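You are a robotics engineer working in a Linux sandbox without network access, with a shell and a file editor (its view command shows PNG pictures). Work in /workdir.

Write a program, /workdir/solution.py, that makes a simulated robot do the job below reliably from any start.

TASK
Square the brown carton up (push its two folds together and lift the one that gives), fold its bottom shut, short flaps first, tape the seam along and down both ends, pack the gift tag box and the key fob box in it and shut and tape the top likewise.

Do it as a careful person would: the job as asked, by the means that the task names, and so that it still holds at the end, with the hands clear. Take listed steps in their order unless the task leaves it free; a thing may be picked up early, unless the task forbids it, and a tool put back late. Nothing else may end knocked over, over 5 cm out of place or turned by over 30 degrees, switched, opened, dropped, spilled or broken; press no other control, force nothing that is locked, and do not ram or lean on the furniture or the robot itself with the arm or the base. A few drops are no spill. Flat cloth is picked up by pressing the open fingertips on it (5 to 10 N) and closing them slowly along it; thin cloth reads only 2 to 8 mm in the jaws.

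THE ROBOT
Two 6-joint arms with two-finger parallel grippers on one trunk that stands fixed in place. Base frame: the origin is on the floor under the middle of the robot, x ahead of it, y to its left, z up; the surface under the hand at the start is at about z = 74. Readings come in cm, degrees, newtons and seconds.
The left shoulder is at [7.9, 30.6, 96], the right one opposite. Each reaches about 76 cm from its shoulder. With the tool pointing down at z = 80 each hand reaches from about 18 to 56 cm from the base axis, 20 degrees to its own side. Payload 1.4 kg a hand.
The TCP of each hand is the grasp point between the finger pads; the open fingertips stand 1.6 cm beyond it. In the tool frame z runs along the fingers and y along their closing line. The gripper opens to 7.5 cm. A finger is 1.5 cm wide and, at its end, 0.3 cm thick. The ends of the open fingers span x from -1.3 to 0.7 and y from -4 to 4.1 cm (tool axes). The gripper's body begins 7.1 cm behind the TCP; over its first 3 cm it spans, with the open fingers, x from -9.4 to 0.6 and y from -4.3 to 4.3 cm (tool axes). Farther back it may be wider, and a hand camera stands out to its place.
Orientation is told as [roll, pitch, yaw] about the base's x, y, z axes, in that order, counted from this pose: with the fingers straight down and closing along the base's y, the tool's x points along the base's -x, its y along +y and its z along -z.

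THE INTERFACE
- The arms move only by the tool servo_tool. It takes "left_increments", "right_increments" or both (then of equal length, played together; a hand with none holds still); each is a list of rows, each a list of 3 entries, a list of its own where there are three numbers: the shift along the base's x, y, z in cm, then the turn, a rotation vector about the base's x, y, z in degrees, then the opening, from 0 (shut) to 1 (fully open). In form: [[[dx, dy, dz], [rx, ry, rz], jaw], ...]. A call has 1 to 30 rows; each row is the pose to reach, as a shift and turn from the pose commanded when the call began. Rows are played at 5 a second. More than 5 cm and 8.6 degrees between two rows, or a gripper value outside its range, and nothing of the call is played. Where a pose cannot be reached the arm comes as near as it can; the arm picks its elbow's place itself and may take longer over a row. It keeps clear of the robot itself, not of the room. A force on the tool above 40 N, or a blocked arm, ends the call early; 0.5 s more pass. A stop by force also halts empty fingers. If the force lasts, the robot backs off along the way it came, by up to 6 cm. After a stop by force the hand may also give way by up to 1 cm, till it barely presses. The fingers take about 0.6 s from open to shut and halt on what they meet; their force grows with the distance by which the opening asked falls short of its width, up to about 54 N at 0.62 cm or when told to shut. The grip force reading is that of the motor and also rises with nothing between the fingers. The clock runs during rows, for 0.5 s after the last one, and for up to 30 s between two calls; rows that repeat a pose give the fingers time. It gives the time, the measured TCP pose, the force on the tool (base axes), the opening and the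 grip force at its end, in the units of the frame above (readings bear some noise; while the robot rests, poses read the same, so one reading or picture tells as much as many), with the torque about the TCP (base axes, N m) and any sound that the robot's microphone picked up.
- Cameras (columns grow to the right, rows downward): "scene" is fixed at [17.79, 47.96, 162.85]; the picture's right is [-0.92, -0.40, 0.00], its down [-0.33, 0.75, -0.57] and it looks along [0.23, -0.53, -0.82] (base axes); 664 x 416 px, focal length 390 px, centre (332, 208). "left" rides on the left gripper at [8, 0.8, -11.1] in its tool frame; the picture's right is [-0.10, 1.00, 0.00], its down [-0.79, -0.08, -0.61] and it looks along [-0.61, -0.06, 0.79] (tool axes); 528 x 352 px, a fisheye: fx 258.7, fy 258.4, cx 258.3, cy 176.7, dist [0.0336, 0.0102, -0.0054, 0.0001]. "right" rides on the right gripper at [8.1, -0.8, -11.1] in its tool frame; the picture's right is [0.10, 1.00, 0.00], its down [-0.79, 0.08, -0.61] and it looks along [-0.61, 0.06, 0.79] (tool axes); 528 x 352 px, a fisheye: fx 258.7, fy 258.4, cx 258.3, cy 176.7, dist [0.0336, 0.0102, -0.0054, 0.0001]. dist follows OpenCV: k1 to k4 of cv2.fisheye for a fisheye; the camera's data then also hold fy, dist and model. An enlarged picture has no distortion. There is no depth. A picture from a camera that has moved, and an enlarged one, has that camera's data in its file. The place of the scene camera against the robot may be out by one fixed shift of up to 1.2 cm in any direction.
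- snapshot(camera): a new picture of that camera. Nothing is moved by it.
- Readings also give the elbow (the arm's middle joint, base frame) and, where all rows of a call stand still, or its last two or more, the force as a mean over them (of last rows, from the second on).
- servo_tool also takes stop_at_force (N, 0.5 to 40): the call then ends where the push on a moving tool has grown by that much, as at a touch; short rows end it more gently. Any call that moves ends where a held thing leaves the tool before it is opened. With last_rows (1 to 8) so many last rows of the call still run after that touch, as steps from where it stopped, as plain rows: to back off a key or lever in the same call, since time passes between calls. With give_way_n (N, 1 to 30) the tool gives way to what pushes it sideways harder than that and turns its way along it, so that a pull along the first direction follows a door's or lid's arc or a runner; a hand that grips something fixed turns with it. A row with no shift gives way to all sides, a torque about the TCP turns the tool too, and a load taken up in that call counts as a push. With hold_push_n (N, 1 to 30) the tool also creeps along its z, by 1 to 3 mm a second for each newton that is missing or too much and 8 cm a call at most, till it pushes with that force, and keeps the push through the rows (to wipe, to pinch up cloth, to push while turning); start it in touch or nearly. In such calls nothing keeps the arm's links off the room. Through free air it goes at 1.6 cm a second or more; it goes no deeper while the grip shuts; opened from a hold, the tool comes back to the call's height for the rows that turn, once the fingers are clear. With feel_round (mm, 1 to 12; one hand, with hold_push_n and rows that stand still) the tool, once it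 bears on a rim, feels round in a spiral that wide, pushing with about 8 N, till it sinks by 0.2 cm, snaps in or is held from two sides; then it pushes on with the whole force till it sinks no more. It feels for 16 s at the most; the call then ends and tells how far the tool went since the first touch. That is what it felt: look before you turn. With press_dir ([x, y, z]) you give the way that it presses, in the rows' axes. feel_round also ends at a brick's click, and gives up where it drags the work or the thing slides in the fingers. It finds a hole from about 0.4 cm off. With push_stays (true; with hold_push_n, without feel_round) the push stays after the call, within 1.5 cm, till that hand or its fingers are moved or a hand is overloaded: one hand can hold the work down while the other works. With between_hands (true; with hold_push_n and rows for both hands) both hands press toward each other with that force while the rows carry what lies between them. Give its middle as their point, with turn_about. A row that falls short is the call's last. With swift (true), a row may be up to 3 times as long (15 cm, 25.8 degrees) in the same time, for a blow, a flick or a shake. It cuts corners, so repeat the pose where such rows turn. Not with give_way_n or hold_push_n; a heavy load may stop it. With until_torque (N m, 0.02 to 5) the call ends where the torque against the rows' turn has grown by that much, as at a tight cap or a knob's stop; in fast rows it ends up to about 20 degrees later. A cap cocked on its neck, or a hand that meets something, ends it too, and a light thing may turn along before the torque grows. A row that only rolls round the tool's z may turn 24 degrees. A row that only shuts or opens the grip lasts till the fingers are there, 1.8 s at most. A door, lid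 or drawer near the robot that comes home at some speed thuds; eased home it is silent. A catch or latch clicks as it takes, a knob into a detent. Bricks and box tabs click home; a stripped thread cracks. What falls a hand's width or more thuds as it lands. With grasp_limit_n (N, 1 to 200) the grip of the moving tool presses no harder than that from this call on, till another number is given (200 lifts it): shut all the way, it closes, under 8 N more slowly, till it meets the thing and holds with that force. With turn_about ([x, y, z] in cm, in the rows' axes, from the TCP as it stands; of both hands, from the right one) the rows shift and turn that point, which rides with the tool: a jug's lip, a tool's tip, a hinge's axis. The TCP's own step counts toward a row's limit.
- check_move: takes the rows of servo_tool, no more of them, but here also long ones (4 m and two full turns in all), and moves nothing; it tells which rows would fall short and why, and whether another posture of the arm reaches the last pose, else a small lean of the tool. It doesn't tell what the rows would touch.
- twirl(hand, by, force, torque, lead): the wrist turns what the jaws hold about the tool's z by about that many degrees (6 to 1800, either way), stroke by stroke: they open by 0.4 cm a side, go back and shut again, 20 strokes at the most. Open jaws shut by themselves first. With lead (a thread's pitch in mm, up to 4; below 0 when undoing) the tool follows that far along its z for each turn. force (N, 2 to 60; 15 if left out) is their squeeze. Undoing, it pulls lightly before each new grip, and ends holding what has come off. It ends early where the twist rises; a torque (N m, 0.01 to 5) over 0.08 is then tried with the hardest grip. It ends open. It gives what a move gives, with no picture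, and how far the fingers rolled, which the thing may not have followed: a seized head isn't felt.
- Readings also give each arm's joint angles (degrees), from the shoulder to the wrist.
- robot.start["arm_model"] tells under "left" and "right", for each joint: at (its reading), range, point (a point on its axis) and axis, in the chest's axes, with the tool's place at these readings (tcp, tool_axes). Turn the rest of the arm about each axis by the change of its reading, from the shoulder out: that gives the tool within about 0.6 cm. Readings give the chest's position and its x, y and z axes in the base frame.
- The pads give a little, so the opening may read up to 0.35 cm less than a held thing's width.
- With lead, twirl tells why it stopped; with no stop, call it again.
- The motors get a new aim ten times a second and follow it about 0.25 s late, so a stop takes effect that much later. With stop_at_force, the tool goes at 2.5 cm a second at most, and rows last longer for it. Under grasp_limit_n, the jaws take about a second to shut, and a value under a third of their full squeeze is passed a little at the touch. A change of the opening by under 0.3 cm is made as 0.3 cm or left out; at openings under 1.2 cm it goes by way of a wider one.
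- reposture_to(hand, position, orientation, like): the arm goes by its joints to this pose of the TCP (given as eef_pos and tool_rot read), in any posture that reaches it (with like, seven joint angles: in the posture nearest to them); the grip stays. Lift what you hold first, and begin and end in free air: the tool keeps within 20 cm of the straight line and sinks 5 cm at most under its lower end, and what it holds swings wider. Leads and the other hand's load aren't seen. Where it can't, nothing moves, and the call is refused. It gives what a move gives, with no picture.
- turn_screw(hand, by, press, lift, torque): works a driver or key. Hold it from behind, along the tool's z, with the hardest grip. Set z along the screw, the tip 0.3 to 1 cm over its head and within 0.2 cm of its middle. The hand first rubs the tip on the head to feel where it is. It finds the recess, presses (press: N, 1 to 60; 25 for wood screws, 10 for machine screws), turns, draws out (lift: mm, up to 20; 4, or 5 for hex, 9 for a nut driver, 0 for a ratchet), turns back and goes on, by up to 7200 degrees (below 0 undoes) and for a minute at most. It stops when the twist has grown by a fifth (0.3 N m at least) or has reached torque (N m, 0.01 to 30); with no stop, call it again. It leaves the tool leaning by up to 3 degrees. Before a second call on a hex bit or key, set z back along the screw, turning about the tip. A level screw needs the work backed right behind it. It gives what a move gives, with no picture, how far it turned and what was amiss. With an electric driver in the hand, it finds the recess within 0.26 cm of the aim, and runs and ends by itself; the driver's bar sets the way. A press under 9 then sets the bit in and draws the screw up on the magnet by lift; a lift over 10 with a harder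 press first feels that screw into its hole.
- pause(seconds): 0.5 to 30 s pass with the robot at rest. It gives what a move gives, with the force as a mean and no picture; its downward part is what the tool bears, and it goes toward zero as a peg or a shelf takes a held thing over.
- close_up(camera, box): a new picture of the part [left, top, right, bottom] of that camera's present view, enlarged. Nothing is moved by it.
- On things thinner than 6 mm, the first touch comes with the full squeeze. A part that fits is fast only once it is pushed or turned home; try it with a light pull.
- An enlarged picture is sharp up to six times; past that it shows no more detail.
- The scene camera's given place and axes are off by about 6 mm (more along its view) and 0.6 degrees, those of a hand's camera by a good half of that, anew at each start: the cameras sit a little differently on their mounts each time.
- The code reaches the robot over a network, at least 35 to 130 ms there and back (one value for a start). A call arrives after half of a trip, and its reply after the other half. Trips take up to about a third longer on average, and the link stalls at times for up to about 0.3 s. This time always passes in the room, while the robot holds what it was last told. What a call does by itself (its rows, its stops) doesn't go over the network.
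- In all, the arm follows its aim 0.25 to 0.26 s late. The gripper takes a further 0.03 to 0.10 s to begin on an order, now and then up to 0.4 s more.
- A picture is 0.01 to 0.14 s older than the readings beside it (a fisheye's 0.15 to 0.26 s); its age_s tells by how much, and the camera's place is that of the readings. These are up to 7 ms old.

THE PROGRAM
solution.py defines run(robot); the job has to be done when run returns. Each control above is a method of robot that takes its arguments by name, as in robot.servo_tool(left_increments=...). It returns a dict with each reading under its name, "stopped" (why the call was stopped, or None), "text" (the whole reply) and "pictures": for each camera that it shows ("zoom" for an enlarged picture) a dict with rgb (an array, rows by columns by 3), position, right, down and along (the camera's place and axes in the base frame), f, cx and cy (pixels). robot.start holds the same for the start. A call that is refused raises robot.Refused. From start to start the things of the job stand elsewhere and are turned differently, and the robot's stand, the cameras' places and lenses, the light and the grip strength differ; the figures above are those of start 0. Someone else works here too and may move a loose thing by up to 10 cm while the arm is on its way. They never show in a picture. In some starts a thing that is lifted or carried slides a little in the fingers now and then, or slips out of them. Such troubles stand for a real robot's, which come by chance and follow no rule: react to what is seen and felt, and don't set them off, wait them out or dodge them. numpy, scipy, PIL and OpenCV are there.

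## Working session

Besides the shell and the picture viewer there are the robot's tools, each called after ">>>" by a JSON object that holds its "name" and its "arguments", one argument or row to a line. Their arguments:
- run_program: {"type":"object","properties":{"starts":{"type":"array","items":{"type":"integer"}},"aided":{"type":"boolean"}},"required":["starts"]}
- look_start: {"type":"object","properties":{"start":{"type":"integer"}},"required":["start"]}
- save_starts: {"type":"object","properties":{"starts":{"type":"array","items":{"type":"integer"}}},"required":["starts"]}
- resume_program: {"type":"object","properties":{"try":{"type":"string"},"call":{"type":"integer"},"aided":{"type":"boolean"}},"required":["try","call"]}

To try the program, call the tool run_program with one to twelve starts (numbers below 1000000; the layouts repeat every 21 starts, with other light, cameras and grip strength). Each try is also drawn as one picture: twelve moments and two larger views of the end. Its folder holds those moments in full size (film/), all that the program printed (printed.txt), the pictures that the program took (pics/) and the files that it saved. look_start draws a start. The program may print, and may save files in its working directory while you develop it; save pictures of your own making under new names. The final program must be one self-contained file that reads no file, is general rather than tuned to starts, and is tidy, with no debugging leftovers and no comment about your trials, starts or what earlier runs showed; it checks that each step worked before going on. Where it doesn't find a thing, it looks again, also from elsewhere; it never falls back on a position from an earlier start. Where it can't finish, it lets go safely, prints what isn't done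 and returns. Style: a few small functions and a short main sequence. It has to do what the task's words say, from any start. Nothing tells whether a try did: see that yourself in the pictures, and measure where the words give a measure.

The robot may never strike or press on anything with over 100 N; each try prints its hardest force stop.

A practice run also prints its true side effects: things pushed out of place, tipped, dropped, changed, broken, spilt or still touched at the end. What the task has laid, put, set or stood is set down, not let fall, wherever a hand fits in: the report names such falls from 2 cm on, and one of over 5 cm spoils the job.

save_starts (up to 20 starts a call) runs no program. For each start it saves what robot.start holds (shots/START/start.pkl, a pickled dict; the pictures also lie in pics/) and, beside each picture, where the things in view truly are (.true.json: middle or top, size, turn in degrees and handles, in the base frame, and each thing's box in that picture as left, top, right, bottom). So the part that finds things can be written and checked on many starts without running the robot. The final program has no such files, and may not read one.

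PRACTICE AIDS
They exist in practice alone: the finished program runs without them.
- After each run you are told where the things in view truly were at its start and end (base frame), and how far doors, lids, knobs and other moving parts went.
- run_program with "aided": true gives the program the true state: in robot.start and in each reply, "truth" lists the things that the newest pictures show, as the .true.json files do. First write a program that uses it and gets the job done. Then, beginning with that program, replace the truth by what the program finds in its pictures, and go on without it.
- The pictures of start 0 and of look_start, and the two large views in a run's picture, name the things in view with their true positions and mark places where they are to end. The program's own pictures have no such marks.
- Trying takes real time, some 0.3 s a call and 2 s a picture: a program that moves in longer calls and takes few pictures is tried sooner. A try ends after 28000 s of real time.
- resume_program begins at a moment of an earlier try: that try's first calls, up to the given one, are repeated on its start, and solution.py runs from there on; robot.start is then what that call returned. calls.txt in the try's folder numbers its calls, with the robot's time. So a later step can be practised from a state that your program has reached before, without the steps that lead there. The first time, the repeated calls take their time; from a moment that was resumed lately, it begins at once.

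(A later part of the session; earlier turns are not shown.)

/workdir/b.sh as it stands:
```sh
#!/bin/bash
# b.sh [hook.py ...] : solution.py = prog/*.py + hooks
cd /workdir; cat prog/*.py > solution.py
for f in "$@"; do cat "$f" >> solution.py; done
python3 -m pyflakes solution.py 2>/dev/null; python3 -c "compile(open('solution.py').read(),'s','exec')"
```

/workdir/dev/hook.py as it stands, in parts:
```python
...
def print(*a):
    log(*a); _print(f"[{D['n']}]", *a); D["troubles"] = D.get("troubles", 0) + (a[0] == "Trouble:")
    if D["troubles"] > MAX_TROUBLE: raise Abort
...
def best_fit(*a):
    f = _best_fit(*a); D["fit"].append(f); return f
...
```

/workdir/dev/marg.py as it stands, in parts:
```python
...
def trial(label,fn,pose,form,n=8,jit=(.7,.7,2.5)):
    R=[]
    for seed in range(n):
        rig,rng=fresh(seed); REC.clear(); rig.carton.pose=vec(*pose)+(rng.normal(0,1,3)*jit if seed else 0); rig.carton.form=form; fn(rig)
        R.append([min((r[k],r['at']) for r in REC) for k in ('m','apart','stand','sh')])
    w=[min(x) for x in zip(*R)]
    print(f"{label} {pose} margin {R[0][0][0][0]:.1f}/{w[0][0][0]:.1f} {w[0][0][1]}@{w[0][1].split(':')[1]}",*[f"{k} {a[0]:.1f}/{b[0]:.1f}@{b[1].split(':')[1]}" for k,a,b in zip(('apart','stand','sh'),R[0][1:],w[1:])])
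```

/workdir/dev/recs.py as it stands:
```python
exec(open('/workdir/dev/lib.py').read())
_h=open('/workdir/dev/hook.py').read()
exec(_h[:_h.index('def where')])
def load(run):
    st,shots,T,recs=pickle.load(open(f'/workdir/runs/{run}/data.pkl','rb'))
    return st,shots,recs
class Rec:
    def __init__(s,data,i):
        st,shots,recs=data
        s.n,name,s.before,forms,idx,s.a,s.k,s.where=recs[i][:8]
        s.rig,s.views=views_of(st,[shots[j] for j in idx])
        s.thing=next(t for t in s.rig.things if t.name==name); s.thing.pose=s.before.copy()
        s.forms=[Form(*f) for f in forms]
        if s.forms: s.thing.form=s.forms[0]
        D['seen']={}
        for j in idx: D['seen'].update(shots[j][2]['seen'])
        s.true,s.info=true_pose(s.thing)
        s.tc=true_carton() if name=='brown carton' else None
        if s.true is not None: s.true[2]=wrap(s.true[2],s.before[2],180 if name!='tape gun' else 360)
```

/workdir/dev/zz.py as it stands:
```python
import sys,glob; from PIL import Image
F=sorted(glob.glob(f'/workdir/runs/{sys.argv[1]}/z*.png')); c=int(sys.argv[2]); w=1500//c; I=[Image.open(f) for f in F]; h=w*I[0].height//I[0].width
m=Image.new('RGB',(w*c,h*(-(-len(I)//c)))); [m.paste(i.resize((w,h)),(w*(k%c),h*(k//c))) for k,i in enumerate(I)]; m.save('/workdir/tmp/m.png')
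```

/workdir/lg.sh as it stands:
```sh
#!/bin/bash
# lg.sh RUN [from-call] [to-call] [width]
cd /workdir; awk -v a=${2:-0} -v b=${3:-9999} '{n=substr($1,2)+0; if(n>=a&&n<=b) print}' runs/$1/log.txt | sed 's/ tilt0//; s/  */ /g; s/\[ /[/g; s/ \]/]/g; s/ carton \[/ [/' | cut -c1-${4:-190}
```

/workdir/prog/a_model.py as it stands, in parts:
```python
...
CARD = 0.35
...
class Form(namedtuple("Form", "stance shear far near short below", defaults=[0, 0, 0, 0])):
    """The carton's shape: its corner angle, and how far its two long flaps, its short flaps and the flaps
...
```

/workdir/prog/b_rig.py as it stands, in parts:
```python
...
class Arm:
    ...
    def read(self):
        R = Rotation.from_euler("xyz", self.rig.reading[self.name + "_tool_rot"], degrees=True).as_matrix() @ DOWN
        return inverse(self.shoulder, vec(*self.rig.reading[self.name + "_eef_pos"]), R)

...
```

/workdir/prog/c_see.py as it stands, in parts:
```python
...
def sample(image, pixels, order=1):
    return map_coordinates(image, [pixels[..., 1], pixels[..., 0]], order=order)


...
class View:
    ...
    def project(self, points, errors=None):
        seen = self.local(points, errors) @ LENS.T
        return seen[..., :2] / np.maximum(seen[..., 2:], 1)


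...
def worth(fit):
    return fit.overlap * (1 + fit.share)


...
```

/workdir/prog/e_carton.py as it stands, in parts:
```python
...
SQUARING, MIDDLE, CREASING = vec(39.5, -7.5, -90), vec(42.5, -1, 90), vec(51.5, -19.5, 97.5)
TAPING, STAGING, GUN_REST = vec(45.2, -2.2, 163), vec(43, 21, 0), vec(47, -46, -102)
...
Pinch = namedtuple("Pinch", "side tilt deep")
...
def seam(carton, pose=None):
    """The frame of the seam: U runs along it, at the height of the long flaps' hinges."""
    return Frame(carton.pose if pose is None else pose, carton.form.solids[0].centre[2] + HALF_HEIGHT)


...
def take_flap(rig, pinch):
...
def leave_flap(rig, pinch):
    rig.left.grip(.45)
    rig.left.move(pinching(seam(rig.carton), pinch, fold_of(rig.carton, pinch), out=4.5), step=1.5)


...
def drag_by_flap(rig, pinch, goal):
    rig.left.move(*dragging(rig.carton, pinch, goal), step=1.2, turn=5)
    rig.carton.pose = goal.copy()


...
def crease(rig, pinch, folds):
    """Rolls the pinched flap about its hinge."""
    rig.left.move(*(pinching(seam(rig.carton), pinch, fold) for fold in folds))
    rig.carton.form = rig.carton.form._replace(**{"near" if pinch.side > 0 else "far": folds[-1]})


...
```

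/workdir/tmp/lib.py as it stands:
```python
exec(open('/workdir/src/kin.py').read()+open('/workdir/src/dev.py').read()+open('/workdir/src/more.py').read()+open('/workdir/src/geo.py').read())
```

>>> {"name": "resume_program", "arguments": {
  "try": "111_start25",
  "call": 242,
  "aided": true
}}

```text
start 25: the program ran to its end; ended at 453 s after 25 calls; force stops 0; side effects: carton front bottom is still touched; carton back bottom is still touched; picture: runs/115_start25/film.png
truly, at the start (base frame, cm): brown carton middle [46.0, -15.9, 74.2], turned -81.0 degrees; gift tag box middle [52.9, 2.1, 77.7], turned -98.0 degrees; brown carton inside top [41.6, -16.5, 81.8], turned -81.0 degrees; key fob box middle [57.4, 15.0, 77.0], turned 171.0 degrees; brown carton front bottom flap middle [37.2, -17.2, 74.2], turned to 0.0 degrees (shut 90.0, open 0.0); brown carton left bottom flap middle [37.1, -13.7, 74.8], turned to 0.0 degrees (shut 90.0, open 0.0); brown carton back bottom flap middle [39.5, -32.0, 75.1], turned to 0.0 degrees (shut 90.0, open 0.0); brown carton left wall middle [45.5, -12.4, 74.8], turned to 2.0 degrees (shut 90.0, open 0.0); brown carton back wall middle [48.2, -30.7, 75.1], turned to 178.0 degrees (shut 90.0, open 0.0); brown carton left top flap middle [53.9, -11.1, 74.8], turned to 0.0 degrees (shut 90.0, open 0.0); brown carton front top flap middle [54.8, -14.5, 74.2], turned to 0.0 degrees (shut 90.0, open 0.0); brown carton back top flap middle [57.0, -29.3, 75.1], turned to 0.0 degrees (shut 90.0, open 0.0)
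truly, at the end (base frame, cm): brown carton middle [45.0, -20.0, 90.8], turned -81.0 degrees; gift tag box middle [61.1, 12.3, 77.7], turned -101.0 degrees; brown carton inside top [53.4, -18.3, 93.4], turned -81.0 degrees; key fob box middle [60.8, 21.3, 77.0], turned -106.0 degrees; brown carton left bottom flap middle [52.2, -11.1, 92.6], turned to 95.6 degrees (shut 90.0, open 0.0); brown carton front bottom flap middle [49.5, -18.6, 97.4], turned to 51.1 degrees (shut 90.0, open 0.0); brown carton left wall middle [50.6, -7.9, 88.1], turned to 90.1 degrees (shut 90.0, open 0.0); brown carton back bottom flap middle [59.0, -17.2, 95.5], turned to 43.6 degrees (shut 90.0, open 0.0); brown carton back wall middle [59.8, -17.8, 87.3], turned to 89.9 degrees (shut 90.0, open 0.0); brown carton right bottom flap middle [54.6, -25.6, 93.9], turned to 95.6 degrees (shut 90.0, open 0.0); brown carton left top flap middle [48.8, -9.0, 79.8], turned to 1.1 degrees (shut 90.0, open 0.0); brown carton front top flap middle [43.2, -21.1, 82.2], turned to 0.3 degrees (shut 90.0, open 0.0); brown carton back top flap middle [58.1, -18.9, 78.7], turned to -1.7 degrees (shut 90.0, open 0.0); brown carton right top flap middle [52.4, -30.9, 81.9], turned to -0.0 degrees (shut 90.0, open 0.0); leaflet middle [90.0, -19.3, 87.3], turned -105.0 degrees
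truly, parts that move: brown carton front bottom flap turns from 90 (shut) to 0 (open) degrees: 0 at the start, -0.6 to 51.1 on the way, 51.1 at the end; brown carton left bottom flap turns from 90 (shut) to 0 (open) degrees: 0 at the start, 0 to 167.9 on the way, 95.6 at the end; brown carton back bottom flap turns from 90 (shut) to 0 (open) degrees: 0 at the start, -4.3 to 82.5 on the way, 43.6 at the end; brown carton left wall turns from 90 (shut) to 0 (open) degrees: 2 at the start, 2 to 135 on the way, 90.1 at the end; brown carton back wall turns from 90 (shut) to 0 (open) degrees: 178 at the start, 45 to 178 on the way, 89.9 at the end; brown carton left top flap turns from 90 (shut) to 0 (open) degrees: 0 at the start, 0 to 1.2 on the way, 1.1 at the end; brown carton front top flap turns from 90 (shut) to 0 (open) degrees: 0 at the start, -0.8 to 1.5 on the way, 0.3 at the end; brown carton back top flap turns from 90 (shut) to 0 (open) degrees: 0 at the start, -1.7 to 1.9 on the way, -1.7 at the end
[267] Done.
```

```bash
cd /workdir && ./lg.sh 115_start25 0 999 220; python3 dev/zz.py 115_start25 3
```

```text
[242 0s] ===== probe
[244 434s] crease l miss[0.1 -0.1 0.2] [51. -18.8 -82.3] z86.7 th87 BB44 LB96
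[245 435s] 0 defl [0.1 -0.1 0.4 0.2 0.2 -0.1] q [-37.7 27.9 100.8 -15.6 41.3 16.8] F [-0.1, 0.0, 0.7] [0.01, -0.03, 0.03]
[246 436s] crease l miss[0.3 0. 0.6] [51.2 -18.6 -82.2] z86.9 tilt1 th87 FB5 BB44 LB96
[247 437s] 8 defl [0. 0.5 0.2 0. 0.5 -0.9] q [-35.9 30.3 96.2 -12.3 44.8 11.4] F [-0.5, 0.8, 0.7] [0.11, -0.12, 0.06]
[249 438s] crease l miss[0.5 -0.2 1.1] [51.7 -18.6 -81.6] z87.3 tilt3 th89 FB10 RB96 BB44 LB96
[250 439s] 16 defl [0.1 0.8 0.2 1.4 1. -1.2] q [-34.4 33.3 91.6 -11.1 47.9 5.3] F [-1.3, 0.8, 0.9] [0.22, -0.26, 0.04]
[251 440s] crease l miss[0.8 -0.3 1.4] [51.9 -18.6 -81.7] z87.5 tilt5 th91 FB15 RB96 BB44 LB96
[252 441s] 24 defl [0. 0.9 0.4 2. 1.1 -1.8] q [-32.9 36.7 86.8 -9.8 51.3 -0.8] F [-1.0, 2.0, 2.5] [0.23, -0.31, 0.07]
[254 443s] crease l miss[0.9 -0.3 1.6] [52. -18.7 -81.3] z87.6 tilt5 th91 FB22 BB44 LB96
[255 444s] 32 defl [0.1 1. 0.6 2.1 1.3 -2.] q [-31.7 40.3 82.3 -9.1 54.5 -7.8] F [-1.5, 0.1, 1.5] [0.2, -0.38, 0.04]
[257 445s] crease l miss[0.8 -0.4 1.4] [51.9 -18.7 -81.3] z87.5 tilt5 th90 FB36 BB44 LB96
[258 446s] 45 defl [0.1 1. 0.8 1.4 1.1 -1.7] q [-29.9 46.5 76.1 -9.3 59.7 -20.8] F [-1.2, -0.5, 1.6] [0.21, -0.36, 0.0]
[259 447s] crease l miss[0.6 -0.2 1.3] [51.6 -18.8 -81.7] z87.4 tilt4 th90 FB47 BB44 LB96
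[260 448s] 55 defl [0.1 1. 0.3 2. 0.9 -1.3] q [-28.8 51.2 73. -13.3 63.2 -32.7] F [0.0, 0.4, 1.5] [0.18, -0.27, 0.05]
[262 450s] crease l miss[1.4 0. 2.4] [52.6 -18.4 -80.2] z88.1 tilt8 th90 FB51 BB44 LB96
[263 451s] 65 defl [-0.6 1.5 1.3 2.4 1.3 -1.9] q [-27.4 55.3 69.5 -19.9 65.6 -45.4] F [0.7, 1.0, 4.2] [0.42, -0.44, 0.07]
[265 452s] crease l miss[1.7 0.1 3.9] [52.5 -18.9 -80.5] z89.1 tilt14 th90 FB51 BB44 LB96
[266 453s] 75 defl [-0.8 2.4 2.2 4.2 1.2 -3.] q [-26.7 59.2 66.9 -31.1 67.7 -59.7] F [-0.2, 1.2, 5.9] [0.46, -0.66, 0.14]
[267 453s] Done.
```

View /workdir/tmp/m.png

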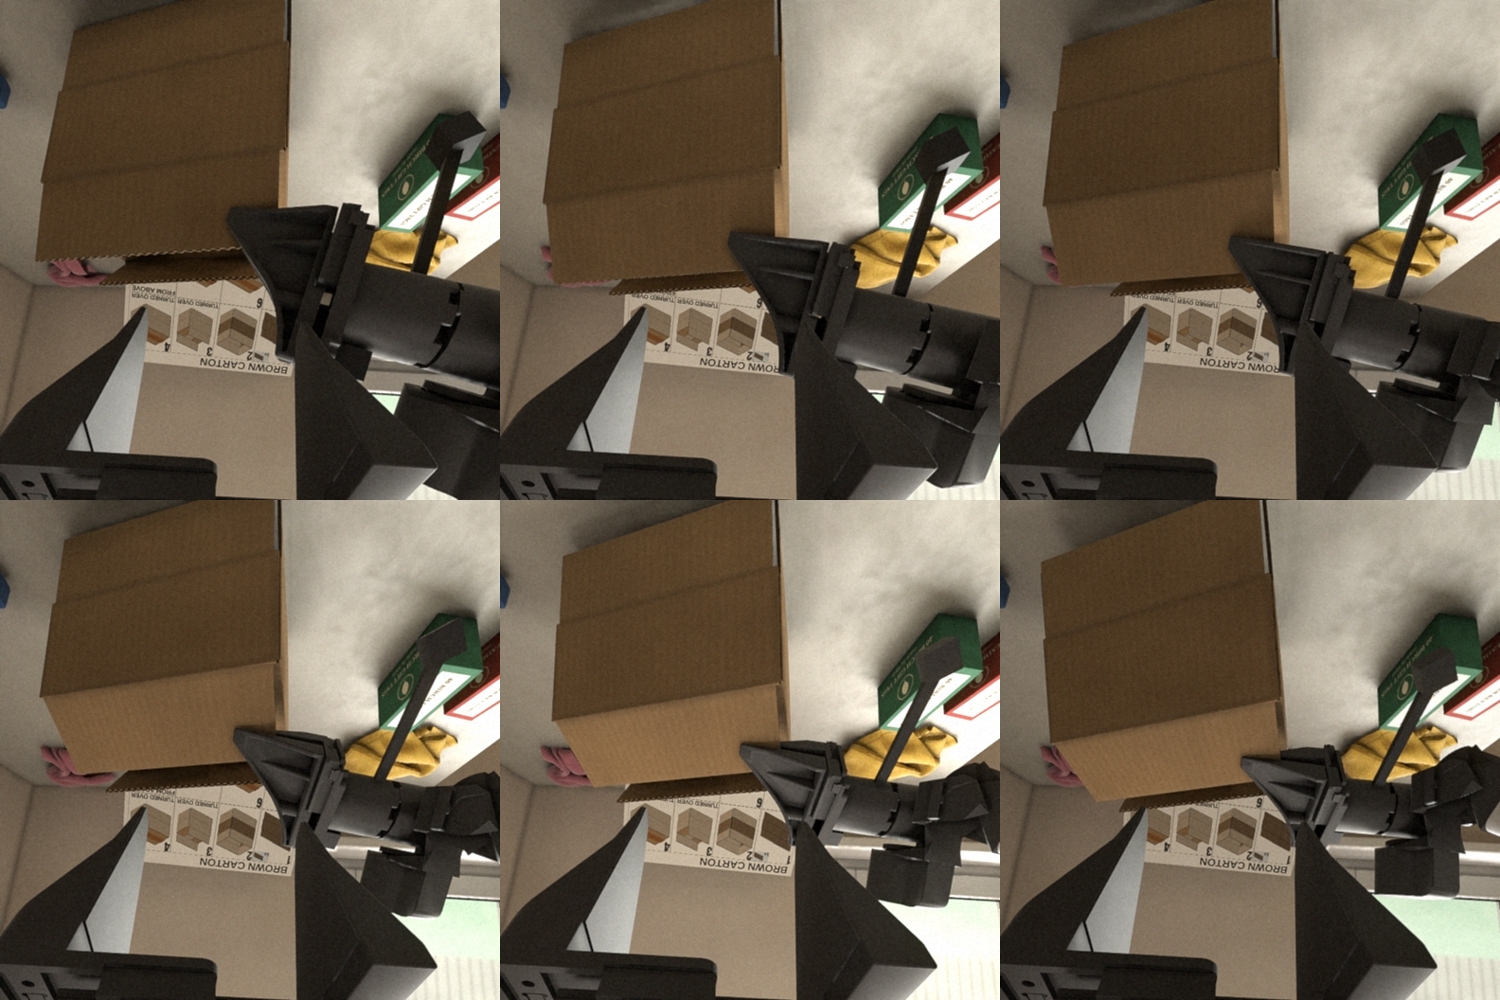

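```bash
cd /workdir && cat > tmp/t6.py <<'E'
exec(open('/workdir/dev/marg.py').read())
def nf(rig):
    take_flap(rig, P); drag_by_flap(rig, P, CREASING); crease(rig,P,(15,30)); crease(rig,P,(45,60,72,85)); crease(rig,P,(70,55,43)); drag_by_flap(rig,P,TAPING); leave_flap(rig,P)
for tilt in (74,77,80,83):
  for form in (Form('standing',88,43,0,98),Form('standing',92,43,0,98,90)):
    P=Pinch(1,tilt,2.0)
    trial(f'{tilt} below {form.below}',nf,tuple(CREASING),form,16,(.7,.7,2.5))
E
./b.sh; python3 tmp/t6.py; cat dev/lib.py | head -30
```

```text
74 below 0 (np.float64(51.5), np.float64(-19.5), np.float64(97.5)) margin 15.6/13.7 l5@273 apart 17.4/14.2@208 stand 3.1/2.5@224 sh 23.1/21.8@215
74 below 90 (np.float64(51.5), np.float64(-19.5), np.float64(97.5)) margin 15.6/11.8 l4@224 apart 18.1/14.7@206 stand 2.1/0.5@224 sh 21.8/20.0@215
77 below 0 (np.float64(51.5), np.float64(-19.5), np.float64(97.5)) margin 18.7/16.7 l5@273 apart 17.7/14.4@208 stand 3.0/2.4@224 sh 23.0/21.6@215
77 below 90 (np.float64(51.5), np.float64(-19.5), np.float64(97.5)) margin 11.7/6.8 l4@224 apart 18.5/15.0@206 stand 2.2/0.6@224 sh 21.5/19.7@215
80 below 0 (np.float64(51.5), np.float64(-19.5), np.float64(97.5)) margin 21.8/19.8 l5@273 apart 18.0/14.6@206 stand 3.2/2.2@224 sh 22.8/21.2@215
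80 below 90 (np.float64(51.5), np.float64(-19.5), np.float64(97.5)) margin 6.8/1.7 l4@224 apart 18.8/15.3@206 stand 2.3/0.8@224 sh 21.4/19.6@215
83 below 0 (np.float64(51.5), np.float64(-19.5), np.float64(97.5)) margin 23.7/20.0 l3@215 apart 18.2/14.8@206 stand 3.1/2.1@224 sh 22.5/21.0@215
83 below 90 (np.float64(51.5), np.float64(-19.5), np.float64(97.5)) margin 1.8/-3.5 l4@224 apart 19.2/15.5@206 stand 1.9/0.9@224 sh 21.4/19.6@215
import sys,runpy,os,time,pickle,glob,json; sys.path.insert(0,'/workdir/dev'); from mock import *
os.chdir('/workdir/tmp')
for _f in sorted(glob.glob('/workdir/prog/*.py')): exec(compile(open(_f).read(),_f,'exec'))
from PIL import Image
np.set_printoptions(precision=2,suppress=True,linewidth=170)
class Still:
    def __init__(s,start): s.start=start
def views_of(start,shots):
    rig=Rig(Still(start)); V=[]
    for h,pic,r in shots:
        rig.reading=r
        if 'errors' in r: rig.left.errors,rig.right.errors=r['errors']
        V.append(View(getattr(rig,h),pic))
    return rig,V
def run_views(run):
    st,shots,T=pickle.load(open(f'/workdir/runs/{run}/data.pkl','rb'))[:3]
    return (*views_of(st,shots),T)
def sheet(ims,cols=4,scale=.5,out='/workdir/tmp/m.png'):
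    ims=[cv2.resize(np.uint8(np.clip(i,0,255)),None,fx=scale,fy=scale,interpolation=cv2.INTER_AREA if scale<1 else cv2.INTER_CUBIC) for i in ims]
    ims+=[ims[0]*0]*(-len(ims)%cols)
    Image.fromarray(np.vstack([np.hstack(ims[i:i+cols]) for i in range(0,len(ims),cols)])).save(out)
def draw(v,things,w=4):
    im=np.ascontiguousarray(cv2.resize(np.uint8(np.clip(v.rgb,0,255)),None,fx=2,fy=2,interpolation=cv2.INTER_CUBIC))
    for t in things:
        S=shown(t)
        for p in outline(v,S)[1]: cv2.circle(im,tuple(np.int32((p*2+.5)*8)),14,(255,0,255),-1,shift=3)
        for p in match(v,t.colour,S,w).pixels: cv2.circle(im,tuple(np.int32((p*2+.5)*8)),12,(0,255,255),-1,shift=3)
    return im
def flat(pose): return Thing('carton','brown',FLAT,pose)
def true_flat(T):
```

```bash
cd /workdir && cat tmp/v1.py; python3 tmp/v1.py 111_start22:41
```

```text
exec(open('/workdir/dev/recs.py').read())
ims=[]
for a in sys.argv[1:]:
    run,ii=a.split(':'); data=load(run)
    for i in map(int,ii.split(',')):
        r=Rec(data,i); ok=recognise(r.thing,r.views,r.forms,*r.a,**r.k); print(run,i,ok,r.thing.pose,r.true)
        for v in r.views:
            e=v.evidence[r.thing.colour]
            ims+=[cv2.resize(draw(v,[r.thing]),None,fx=.5,fy=.5,interpolation=cv2.INTER_AREA)[::-1,::-1],np.dstack([np.clip(-e,0,1)*120,np.clip(e,0,1)*255,e*0])[::-1,::-1]]
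sheet(ims,2,.9)
111_start22 41 True [ 45.   -2.3 160.6] [ 44.6  -1.7 161.6]
```

View /workdir/tmp/m.png

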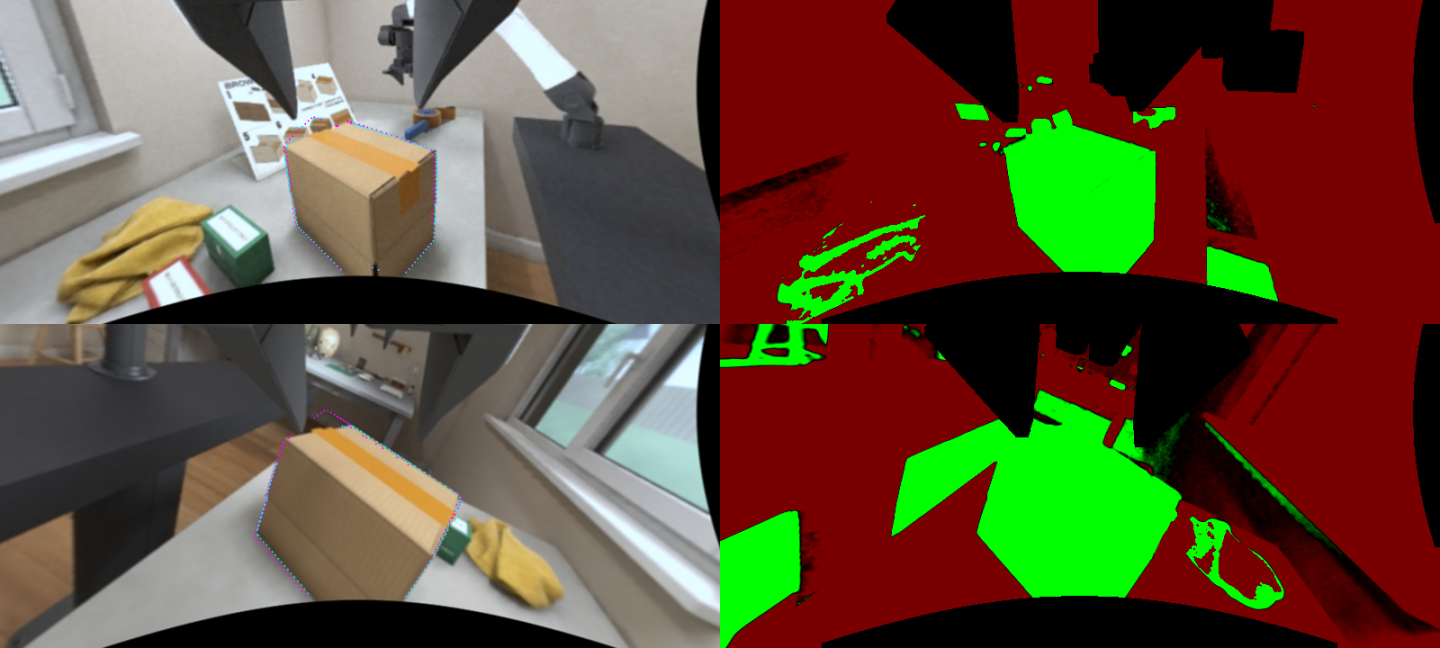

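```bash
cd /workdir && cat dev/recs.py; cat > tmp/o.py <<'E'
exec(open('/workdir/dev/recs.py').read())
for run in sys.argv[1:]:
    data=load(run)
    for i,rec in enumerate(data[3]):
        if rec[1]=='brown carton' and rec[7] in('find<tape_shut','find<shut_flaps') or (rec[7]=='find<fold_flaps' and rec[3][0][3]==40):
            r=Rec(data,i); f0=r.forms[0]; out=[]
            for far,near_ in ((90,90),(45,45)):
                f=best_fit(r.thing,f0._replace(far=far,near=near_),r.views,(4,4,14)); out.append(f)
            C=seam(r.thing,out[0].pose); S=[]
            for v in r.views:
                hsv=cv2.cvtColor(v.rgb,cv2.COLOR_RGB2HSV)
                S.append([float(np.median(sample(hsv[...,1],v.project(np.array([C(u,w,CARD) for u in range(-9,10,2)])))).round(2)) for w in (-5,0,5)])
            seen=data[1][rec[4][-1]][2]['seen']; fl=[round(seen[k]['now']) for k in seen if ('front' in k or 'back' in k) and ('top' if f0.below else 'bottom') in k]
            print(run,i,rec[7],fl,*[f"| {f.share:.2f} {f.form.far:.0f},{f.form.near:.0f}" for f in out],f"ratio {worth(out[1])/worth(out[0]):.2f}",*[np.round(s,2) for s in S])
E
python3 tmp/o.py 111_start21 111_start22 > tmp/o1.txt & python3 tmp/o.py 111_start23 111_start25 107_start62 > tmp/o2.txt; wait; cat tmp/o1.txt tmp/o2.txt
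```

```text
exec(open('/workdir/dev/lib.py').read())
_h=open('/workdir/dev/hook.py').read()
exec(_h[:_h.index('def where')])
def load(run):
    st,shots,T,recs=pickle.load(open(f'/workdir/runs/{run}/data.pkl','rb'))
    return st,shots,recs
class Rec:
    def __init__(s,data,i):
        st,shots,recs=data
        s.n,name,s.before,forms,idx,s.a,s.k,s.where=recs[i][:8]
        s.rig,s.views=views_of(st,[shots[j] for j in idx])
        s.thing=next(t for t in s.rig.things if t.name==name); s.thing.pose=s.before.copy()
        s.forms=[Form(*f) for f in forms]
        if s.forms: s.thing.form=s.forms[0]
        D['seen']={}
        for j in idx: D['seen'].update(shots[j][2]['seen'])
        s.true,s.info=true_pose(s.thing)
        s.tc=true_carton() if name=='brown carton' else None
        if s.true is not None: s.true[2]=wrap(s.true[2],s.before[2],180 if name!='tape gun' else 360)Traceback (most recent call last):
  File "/workdir/tmp/o.py", line 4, in <module>
    for i,rec in enumerate(data[3]):
                           ~~~~^^^
IndexError: tuple index out of range
Traceback (most recent call last):
  File "/workdir/tmp/o.py", line 4, in <module>
    for i,rec in enumerate(data[3]):
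                           ~~~~^^^
IndexError: tuple index out of range
```

```bash
cd /workdir && sed -i 's/data\[3\]/data[2]/' tmp/o.py; python3 tmp/o.py 111_start21 111_start22 > tmp/o1.txt & cd /workdir; sleep 1; python3 tmp/o.py 111_start23 111_start25 107_start62 > tmp/o2.txt; wait; cat tmp/o1.txt tmp/o2.txt
```

```text
111_start21 26 find<fold_flaps [45, 43] | 0.75 90,94 | 0.89 59,47 ratio 1.12 [0.3 0.3 0.3] [0.3 0.3 0.3]
111_start21 28 find<shut_flaps [90, 90] | 0.80 90,90 | 0.88 45,43 ratio 1.05 [0.3 0.3 0.3]
111_start21 31 find<tape_shut [90, 90] | 0.72 89,89 | 0.72 62,57 ratio 1.00 [0.3 0.5 0.3] [0.3 0.7 0.3]
111_start21 57 find<fold_flaps [42, 27] | 0.72 92,95 | 0.85 41,37 ratio 1.14 [0.3 0.3 0.5] [0.4 0.4 0.4]
111_start21 59 find<shut_flaps [28, 45] | 0.76 90,90 | 0.81 45,43 ratio 1.10 [0.2 0.4 0.4]
111_start21 64 find<tape_shut [21, 43] | 0.54 93,93 | 0.73 41,27 ratio 1.25 [0.5 0.3 0.4] [0.4 0.4 0.4]
111_start22 24 find<fold_flaps [44, 30] | 0.67 93,92 | 0.83 54,34 ratio 1.15 [0.3 0.3 0.4] [0.4 0.4 0.4]
111_start22 26 find<shut_flaps [29, 39] | 0.72 90,89 | 0.93 56,42 ratio 1.19 [0.4 0.4 0.4]
111_start22 29 find<tape_shut [38, 37] | 0.58 93,90 | 0.82 37,41 ratio 1.26 [0.3 0.3 0.3] [0.4 0.4 0.4]
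111_start22 33 find<shut_flaps [90, 90] | 0.92 90,89 | 0.89 45,55 ratio 0.98 [0.3 0.3 0.3]
111_start22 36 find<tape_shut [90, 90] | 0.84 88,89 | 0.82 63,58 ratio 1.00 [0.3 0.3 0.3] [0.3 0.3 0.3]
111_start22 38 find<shut_flaps [90, 90] | 0.89 89,90 | 0.78 45,46 ratio 0.95 [0.3 0.4 0.3]
111_start22 41 find<tape_shut [90, 90] | 0.79 90,88 | 0.76 63,58 ratio 1.00 [0.3 0.6 0.3] [0.3 0.7 0.3]
111_start22 43 find<shut_flaps [90, 90] | 0.87 88,90 | 0.75 45,46 ratio 0.95 [0.3 0.7 0.3]
111_start22 46 find<tape_shut [90, 90] | 0.85 89,87 | 0.77 63,46 ratio 0.97 [0.3 0.6 0.3] [0.3 0.7 0.3]
111_start22 70 find<fold_flaps [44, 44] | 0.77 92,94 | 0.88 43,47 ratio 1.14 [0.3 0.3 0.3] [0.4 0.4 0.4]
111_start22 72 find<shut_flaps [90, 90] | 0.94 88,91 | 0.89 45,45 ratio 0.96 [0.3 0.3 0.4]
111_start22 75 find<tape_shut [90, 90] | 0.89 89,89 | 0.85 47,55 ratio 0.94 [0.3 0.6 0.3] [0.3 0.7 0.3]
111_start23 30 find<fold_flaps [44, 44] | 0.69 93,93 | 0.83 59,46 ratio 1.12 [0.3 0.3 0.3] [0.4 0.4 0.4]
111_start23 32 find<shut_flaps [90, 90] | 0.88 90,91 | 0.88 45,42 ratio 1.01 [0.3 0.3 0.4]
111_start23 35 find<tape_shut [90, 90] | 0.70 88,87 | 0.63 62,57 ratio 0.95 [0.3 0.5 0.3] [0.4 0.7 0.3]
111_start23 62 find<fold_flaps [39, 44] | 0.71 92,94 | 0.82 39,47 ratio 1.13 [0.3 0.3 0.3] [0.4 0.4 0.4]
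111_start23 64 find<shut_flaps [90, 90] | 0.95 88,90 | 0.86 46,45 ratio 0.90 [0.4 0.4 0.4]
111_start23 67 find<tape_shut [90, 90] | 0.76 88,88 | 0.71 46,53 ratio 0.95 [0.3 0.5 0.3] [0.3 0.7 0.3]
111_start25 24 find<fold_flaps [30, 45] | 0.58 92,91 | 0.71 46,33 ratio 1.14 [0.2 0.3 0.3] [0.4 0.4 0.4]
111_start25 27 find<tape_shut [47, 39] | 0.70 89,91 | 0.86 47,42 ratio 1.15 [0.3 0.4 0.3] [0.4 0.4 0.4]
111_start25 31 find<shut_flaps [90, 90] | 0.84 90,92 | 0.90 45,44 ratio 1.02 [0.3 0.3 0.3]
111_start25 34 find<tape_shut [90, 90] | 0.78 88,88 | 0.74 64,58 ratio 0.97 [0.3 0.7 0.3] [0.3 0.7 0.3]
111_start25 58 find<fold_flaps [44, 44] | 0.71 91,93 | 0.81 43,46 ratio 1.12 [0.2 0.3 0.3] [0.4 0.4 0.4]
111_start25 60 find<shut_flaps [90, 90] | 0.99 89,91 | 0.89 45,45 ratio 0.90 [0.3 0.3 0.3]
111_start25 63 find<tape_shut [90, 90] | 0.87 88,88 | 0.83 47,55 ratio 0.95 [0.3 0.7 0.3] [0.3 0.7 0.3]
107_start62 30 find<fold_flaps [46, 43] | 0.65 92,88 | 0.83 57,44 ratio 1.15 [0.3 0.3 0.3] [0.4 0.4 0.4]
107_start62 32 find<shut_flaps [90, 90] | 0.97 90,90 | 0.93 61,53 ratio 0.95 [0.3 0.4 0.4]
107_start62 35 find<tape_shut [90, 90] | 0.71 89,90 | 0.60 42,44 ratio 0.92 [0.3 0.3 0.3] [0.4 0.3 0.4]
107_start62 37 find<shut_flaps [90, 90] | 0.74 89,90 | 0.64 45,45 ratio 0.93 [0.3 0.4 0.4]
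107_start62 40 find<tape_shut [90, 90] | 0.73 89,89 | 0.62 47,30 ratio 0.91 [0.3 0.3 0.3] [0.3 0.3 0.3]
107_start62 42 find<shut_flaps [90, 90] | 0.72 89,90 | 0.64 45,45 ratio 0.95 [0.4 0.4 0.4]
107_start62 45 find<tape_shut [90, 90] | 0.74 87,89 | 0.74 63,56 ratio 0.99 [0.3 0.7 0.3] [0.3 0.7 0.3]
```

```bash
cd /workdir; for r in 111_start22 111_start23 111_start25; do echo == $r; ./lg.sh $r 0 9999 175 | grep -E "roller|run_tape.*heard" | tail -16; done
```

```text
== 111_start22
[628 1257s] run_tape<tape_shut heard: rip, rip, rip
[628 1257s] roller [-11.7 -0. -0.6] push [5.6 1.4 1.1] axis [-0.3 0.] slope 88 slack 29 [44.6 -2.6 159.] z79.2 th
[629 1264s] run_tape<tape_shut heard: rip
[630 1264s] roller [-9.9 0.3 1.2] push [0.1 -0.3 -6.2] axis [0.2 0.6] slope 87 slack 33 [44.6 -2.6 159.] z79.2 th
[631 1266s] run_tape<tape_shut heard: rip
[631 1266s] roller [-8.7 0.2 1.2] push [0.7 -0.2 -5.7] axis [0.7 0.4] slope 85 slack 41 [44.6 -2.6 159.] z79.2 th
[634 1280s] run_tape<tape_shut heard: rip, rip, rip
[635 1287s] run_tape<tape_shut heard: rip, rip, rip, rip
[636 1289s] run_tape<tape_shut heard: rip
[636 1289s] roller [9.5 0.4 1.2] push [-0.6 -0.6 -6.7] axis [0.7 0.2] slope 44 slack 32 [44.6 -2.6 159.] z79.2 th
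[639 1302s] roller [12.8 -0. -1.2] push [-0. -0.1 -0.3] axis [0.1 -0.3] slope 44 slack 31 [44.6 -2.6 159.1] z79.2 th
[640 1306s] run_tape<tape_shut heard: rip, rip, snap, rip
[640 1306s] roller [11.9 0.3 -5.2] push [-7. -0.8 -0.7] axis [0.4 0.4] slope 43 slack 26 [44.6 -2.6 159.1] z79.2 th
[641 1309s] roller [14.8 0.1 -5.5] push [0.7 0.9 0.9] axis [-0.2 0.] slope 44 slack 27 [44.7 -2.6 159.1] z79.2 th
[644 1319s] run_tape<tape_shut heard: snap
[644 1319s] roller [20.4 -0.1 3.9] push [0.2 0.8 0.9] axis [0. 0.] slope 75 slack 33 [44.7 -2.6 159.1] z79.2 th
== 111_start23
[550 1045s] run_tape<tape_shut heard: rip, rip
[550 1045s] roller [-12. 0. -0.6] push [5.7 0.9 1.] axis [-0.3 0.2] slope 88 slack 26 [44.4 -3.9 159.2] z79.2 th
[551 1052s] run_tape<tape_shut heard: rip
[552 1053s] roller [-9.7 0.2 1.] push [0. 0.6 -5.7] axis [0.2 0.3] slope 88 slack 30 [44.4 -3.9 159.3] z79.2 th
[553 1054s] run_tape<tape_shut heard: rip
[553 1054s] roller [-8.5 0.3 1.] push [0.5 0.4 -5.4] axis [0.8 0.3] slope 86 slack 38 [44.4 -3.8 159.2] z79.2 th
[556 1068s] run_tape<tape_shut heard: rip, rip, rip, rip
[557 1075s] run_tape<tape_shut heard: rip, rip, rip, rip
[558 1077s] run_tape<tape_shut heard: rip
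[558 1077s] roller [9.6 0.5 1.1] push [-1.1 -1.2 -7.1] axis [0.7 0.7] slope 44 slack 28 [44.3 -3.9 159.3] z79.2 th
[561 1089s] roller [13.2 -0.2 -1.3] push [-1.4 -1.4 -1.3] axis [0. -0.4] slope 44 slack 27 [44.4 -3.9 159.2] z79.2 th
[562 1094s] run_tape<tape_shut heard: rip, rip, snap, rip
[562 1094s] roller [11.8 0. -5.] push [-7. -0.6 -1.2] axis [0.8 -0.5] slope 43 slack 20 [44.4 -3.9 159.3] z79.2 th
[563 1096s] roller [15.1 -0. -5.3] push [-0.9 -1. -0.8] axis [-0.1 -0.2] slope 44 slack 21 [44.4 -3.9 159.3] z79.2 th
[566 1107s] run_tape<tape_shut heard: snap
[566 1107s] roller [20.4 -0.1 4.] push [0.1 0.3 0.3] axis [0.1 -0.] slope 75 slack 29 [44.4 -3.9 159.3] z79.2 th
== 111_start25
[521 985s] run_tape<tape_shut heard: rip, rip
[521 985s] roller [-12.4 -0.1 -0.6] push [6. 1.3 1.4] axis [-0.3 0.1] slope 87 slack 26 [44.8 -2.3 159.9] z79.2 th
[522 991s] run_tape<tape_shut heard: rip
[523 992s] roller [-9.8 0.3 1.1] push [0.1 0. -5.8] axis [0.2 0.5] slope 87 slack 31 [44.8 -2.3 159.9] z79.2 th
[524 994s] run_tape<tape_shut heard: rip
[524 994s] roller [-8.5 0.3 1.1] push [0.5 -0.1 -5.6] axis [0.4 0.4] slope 86 slack 39 [44.8 -2.3 159.9] z79.2 th
[527 1008s] run_tape<tape_shut heard: rip, rip, rip, rip
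[528 1015s] run_tape<tape_shut heard: rip, rip, rip, rip
[529 1017s] run_tape<tape_shut heard: rip
[529 1017s] roller [9.4 0.6 1.3] push [-0.7 -1. -6.8] axis [0.6 0.6] slope 44 slack 32 [44.8 -2.3 159.8] z79.2 th
[532 1030s] roller [13.1 -0.1 -1.3] push [-1.2 -1.3 -1.2] axis [-0.2 -0.2] slope 44 slack 30 [44.8 -2.3 159.8] z79.2 th
[533 1034s] run_tape<tape_shut heard: rip, rip, snap, rip
[533 1034s] roller [11.6 0.3 -5.1] push [-6.4 -0.2 -0.5] axis [0.9 0.] slope 43 slack 25 [44.8 -2.3 159.8] z79.2 th
[534 1036s] roller [14.9 0.2 -5.5] push [-0. -0.1 -0.1] axis [-0.1 0.1] slope 44 slack 25 [44.8 -2.3 159.8] z79.2 th
[537 1047s] run_tape<tape_shut heard: snap
[537 1047s] roller [20.5 -0.2 3.8] push [0.2 1.9 2.1] axis [-0.3 -0.1] slope 75 slack 33 [44.8 -2.4 159.9] z79.2 th
```

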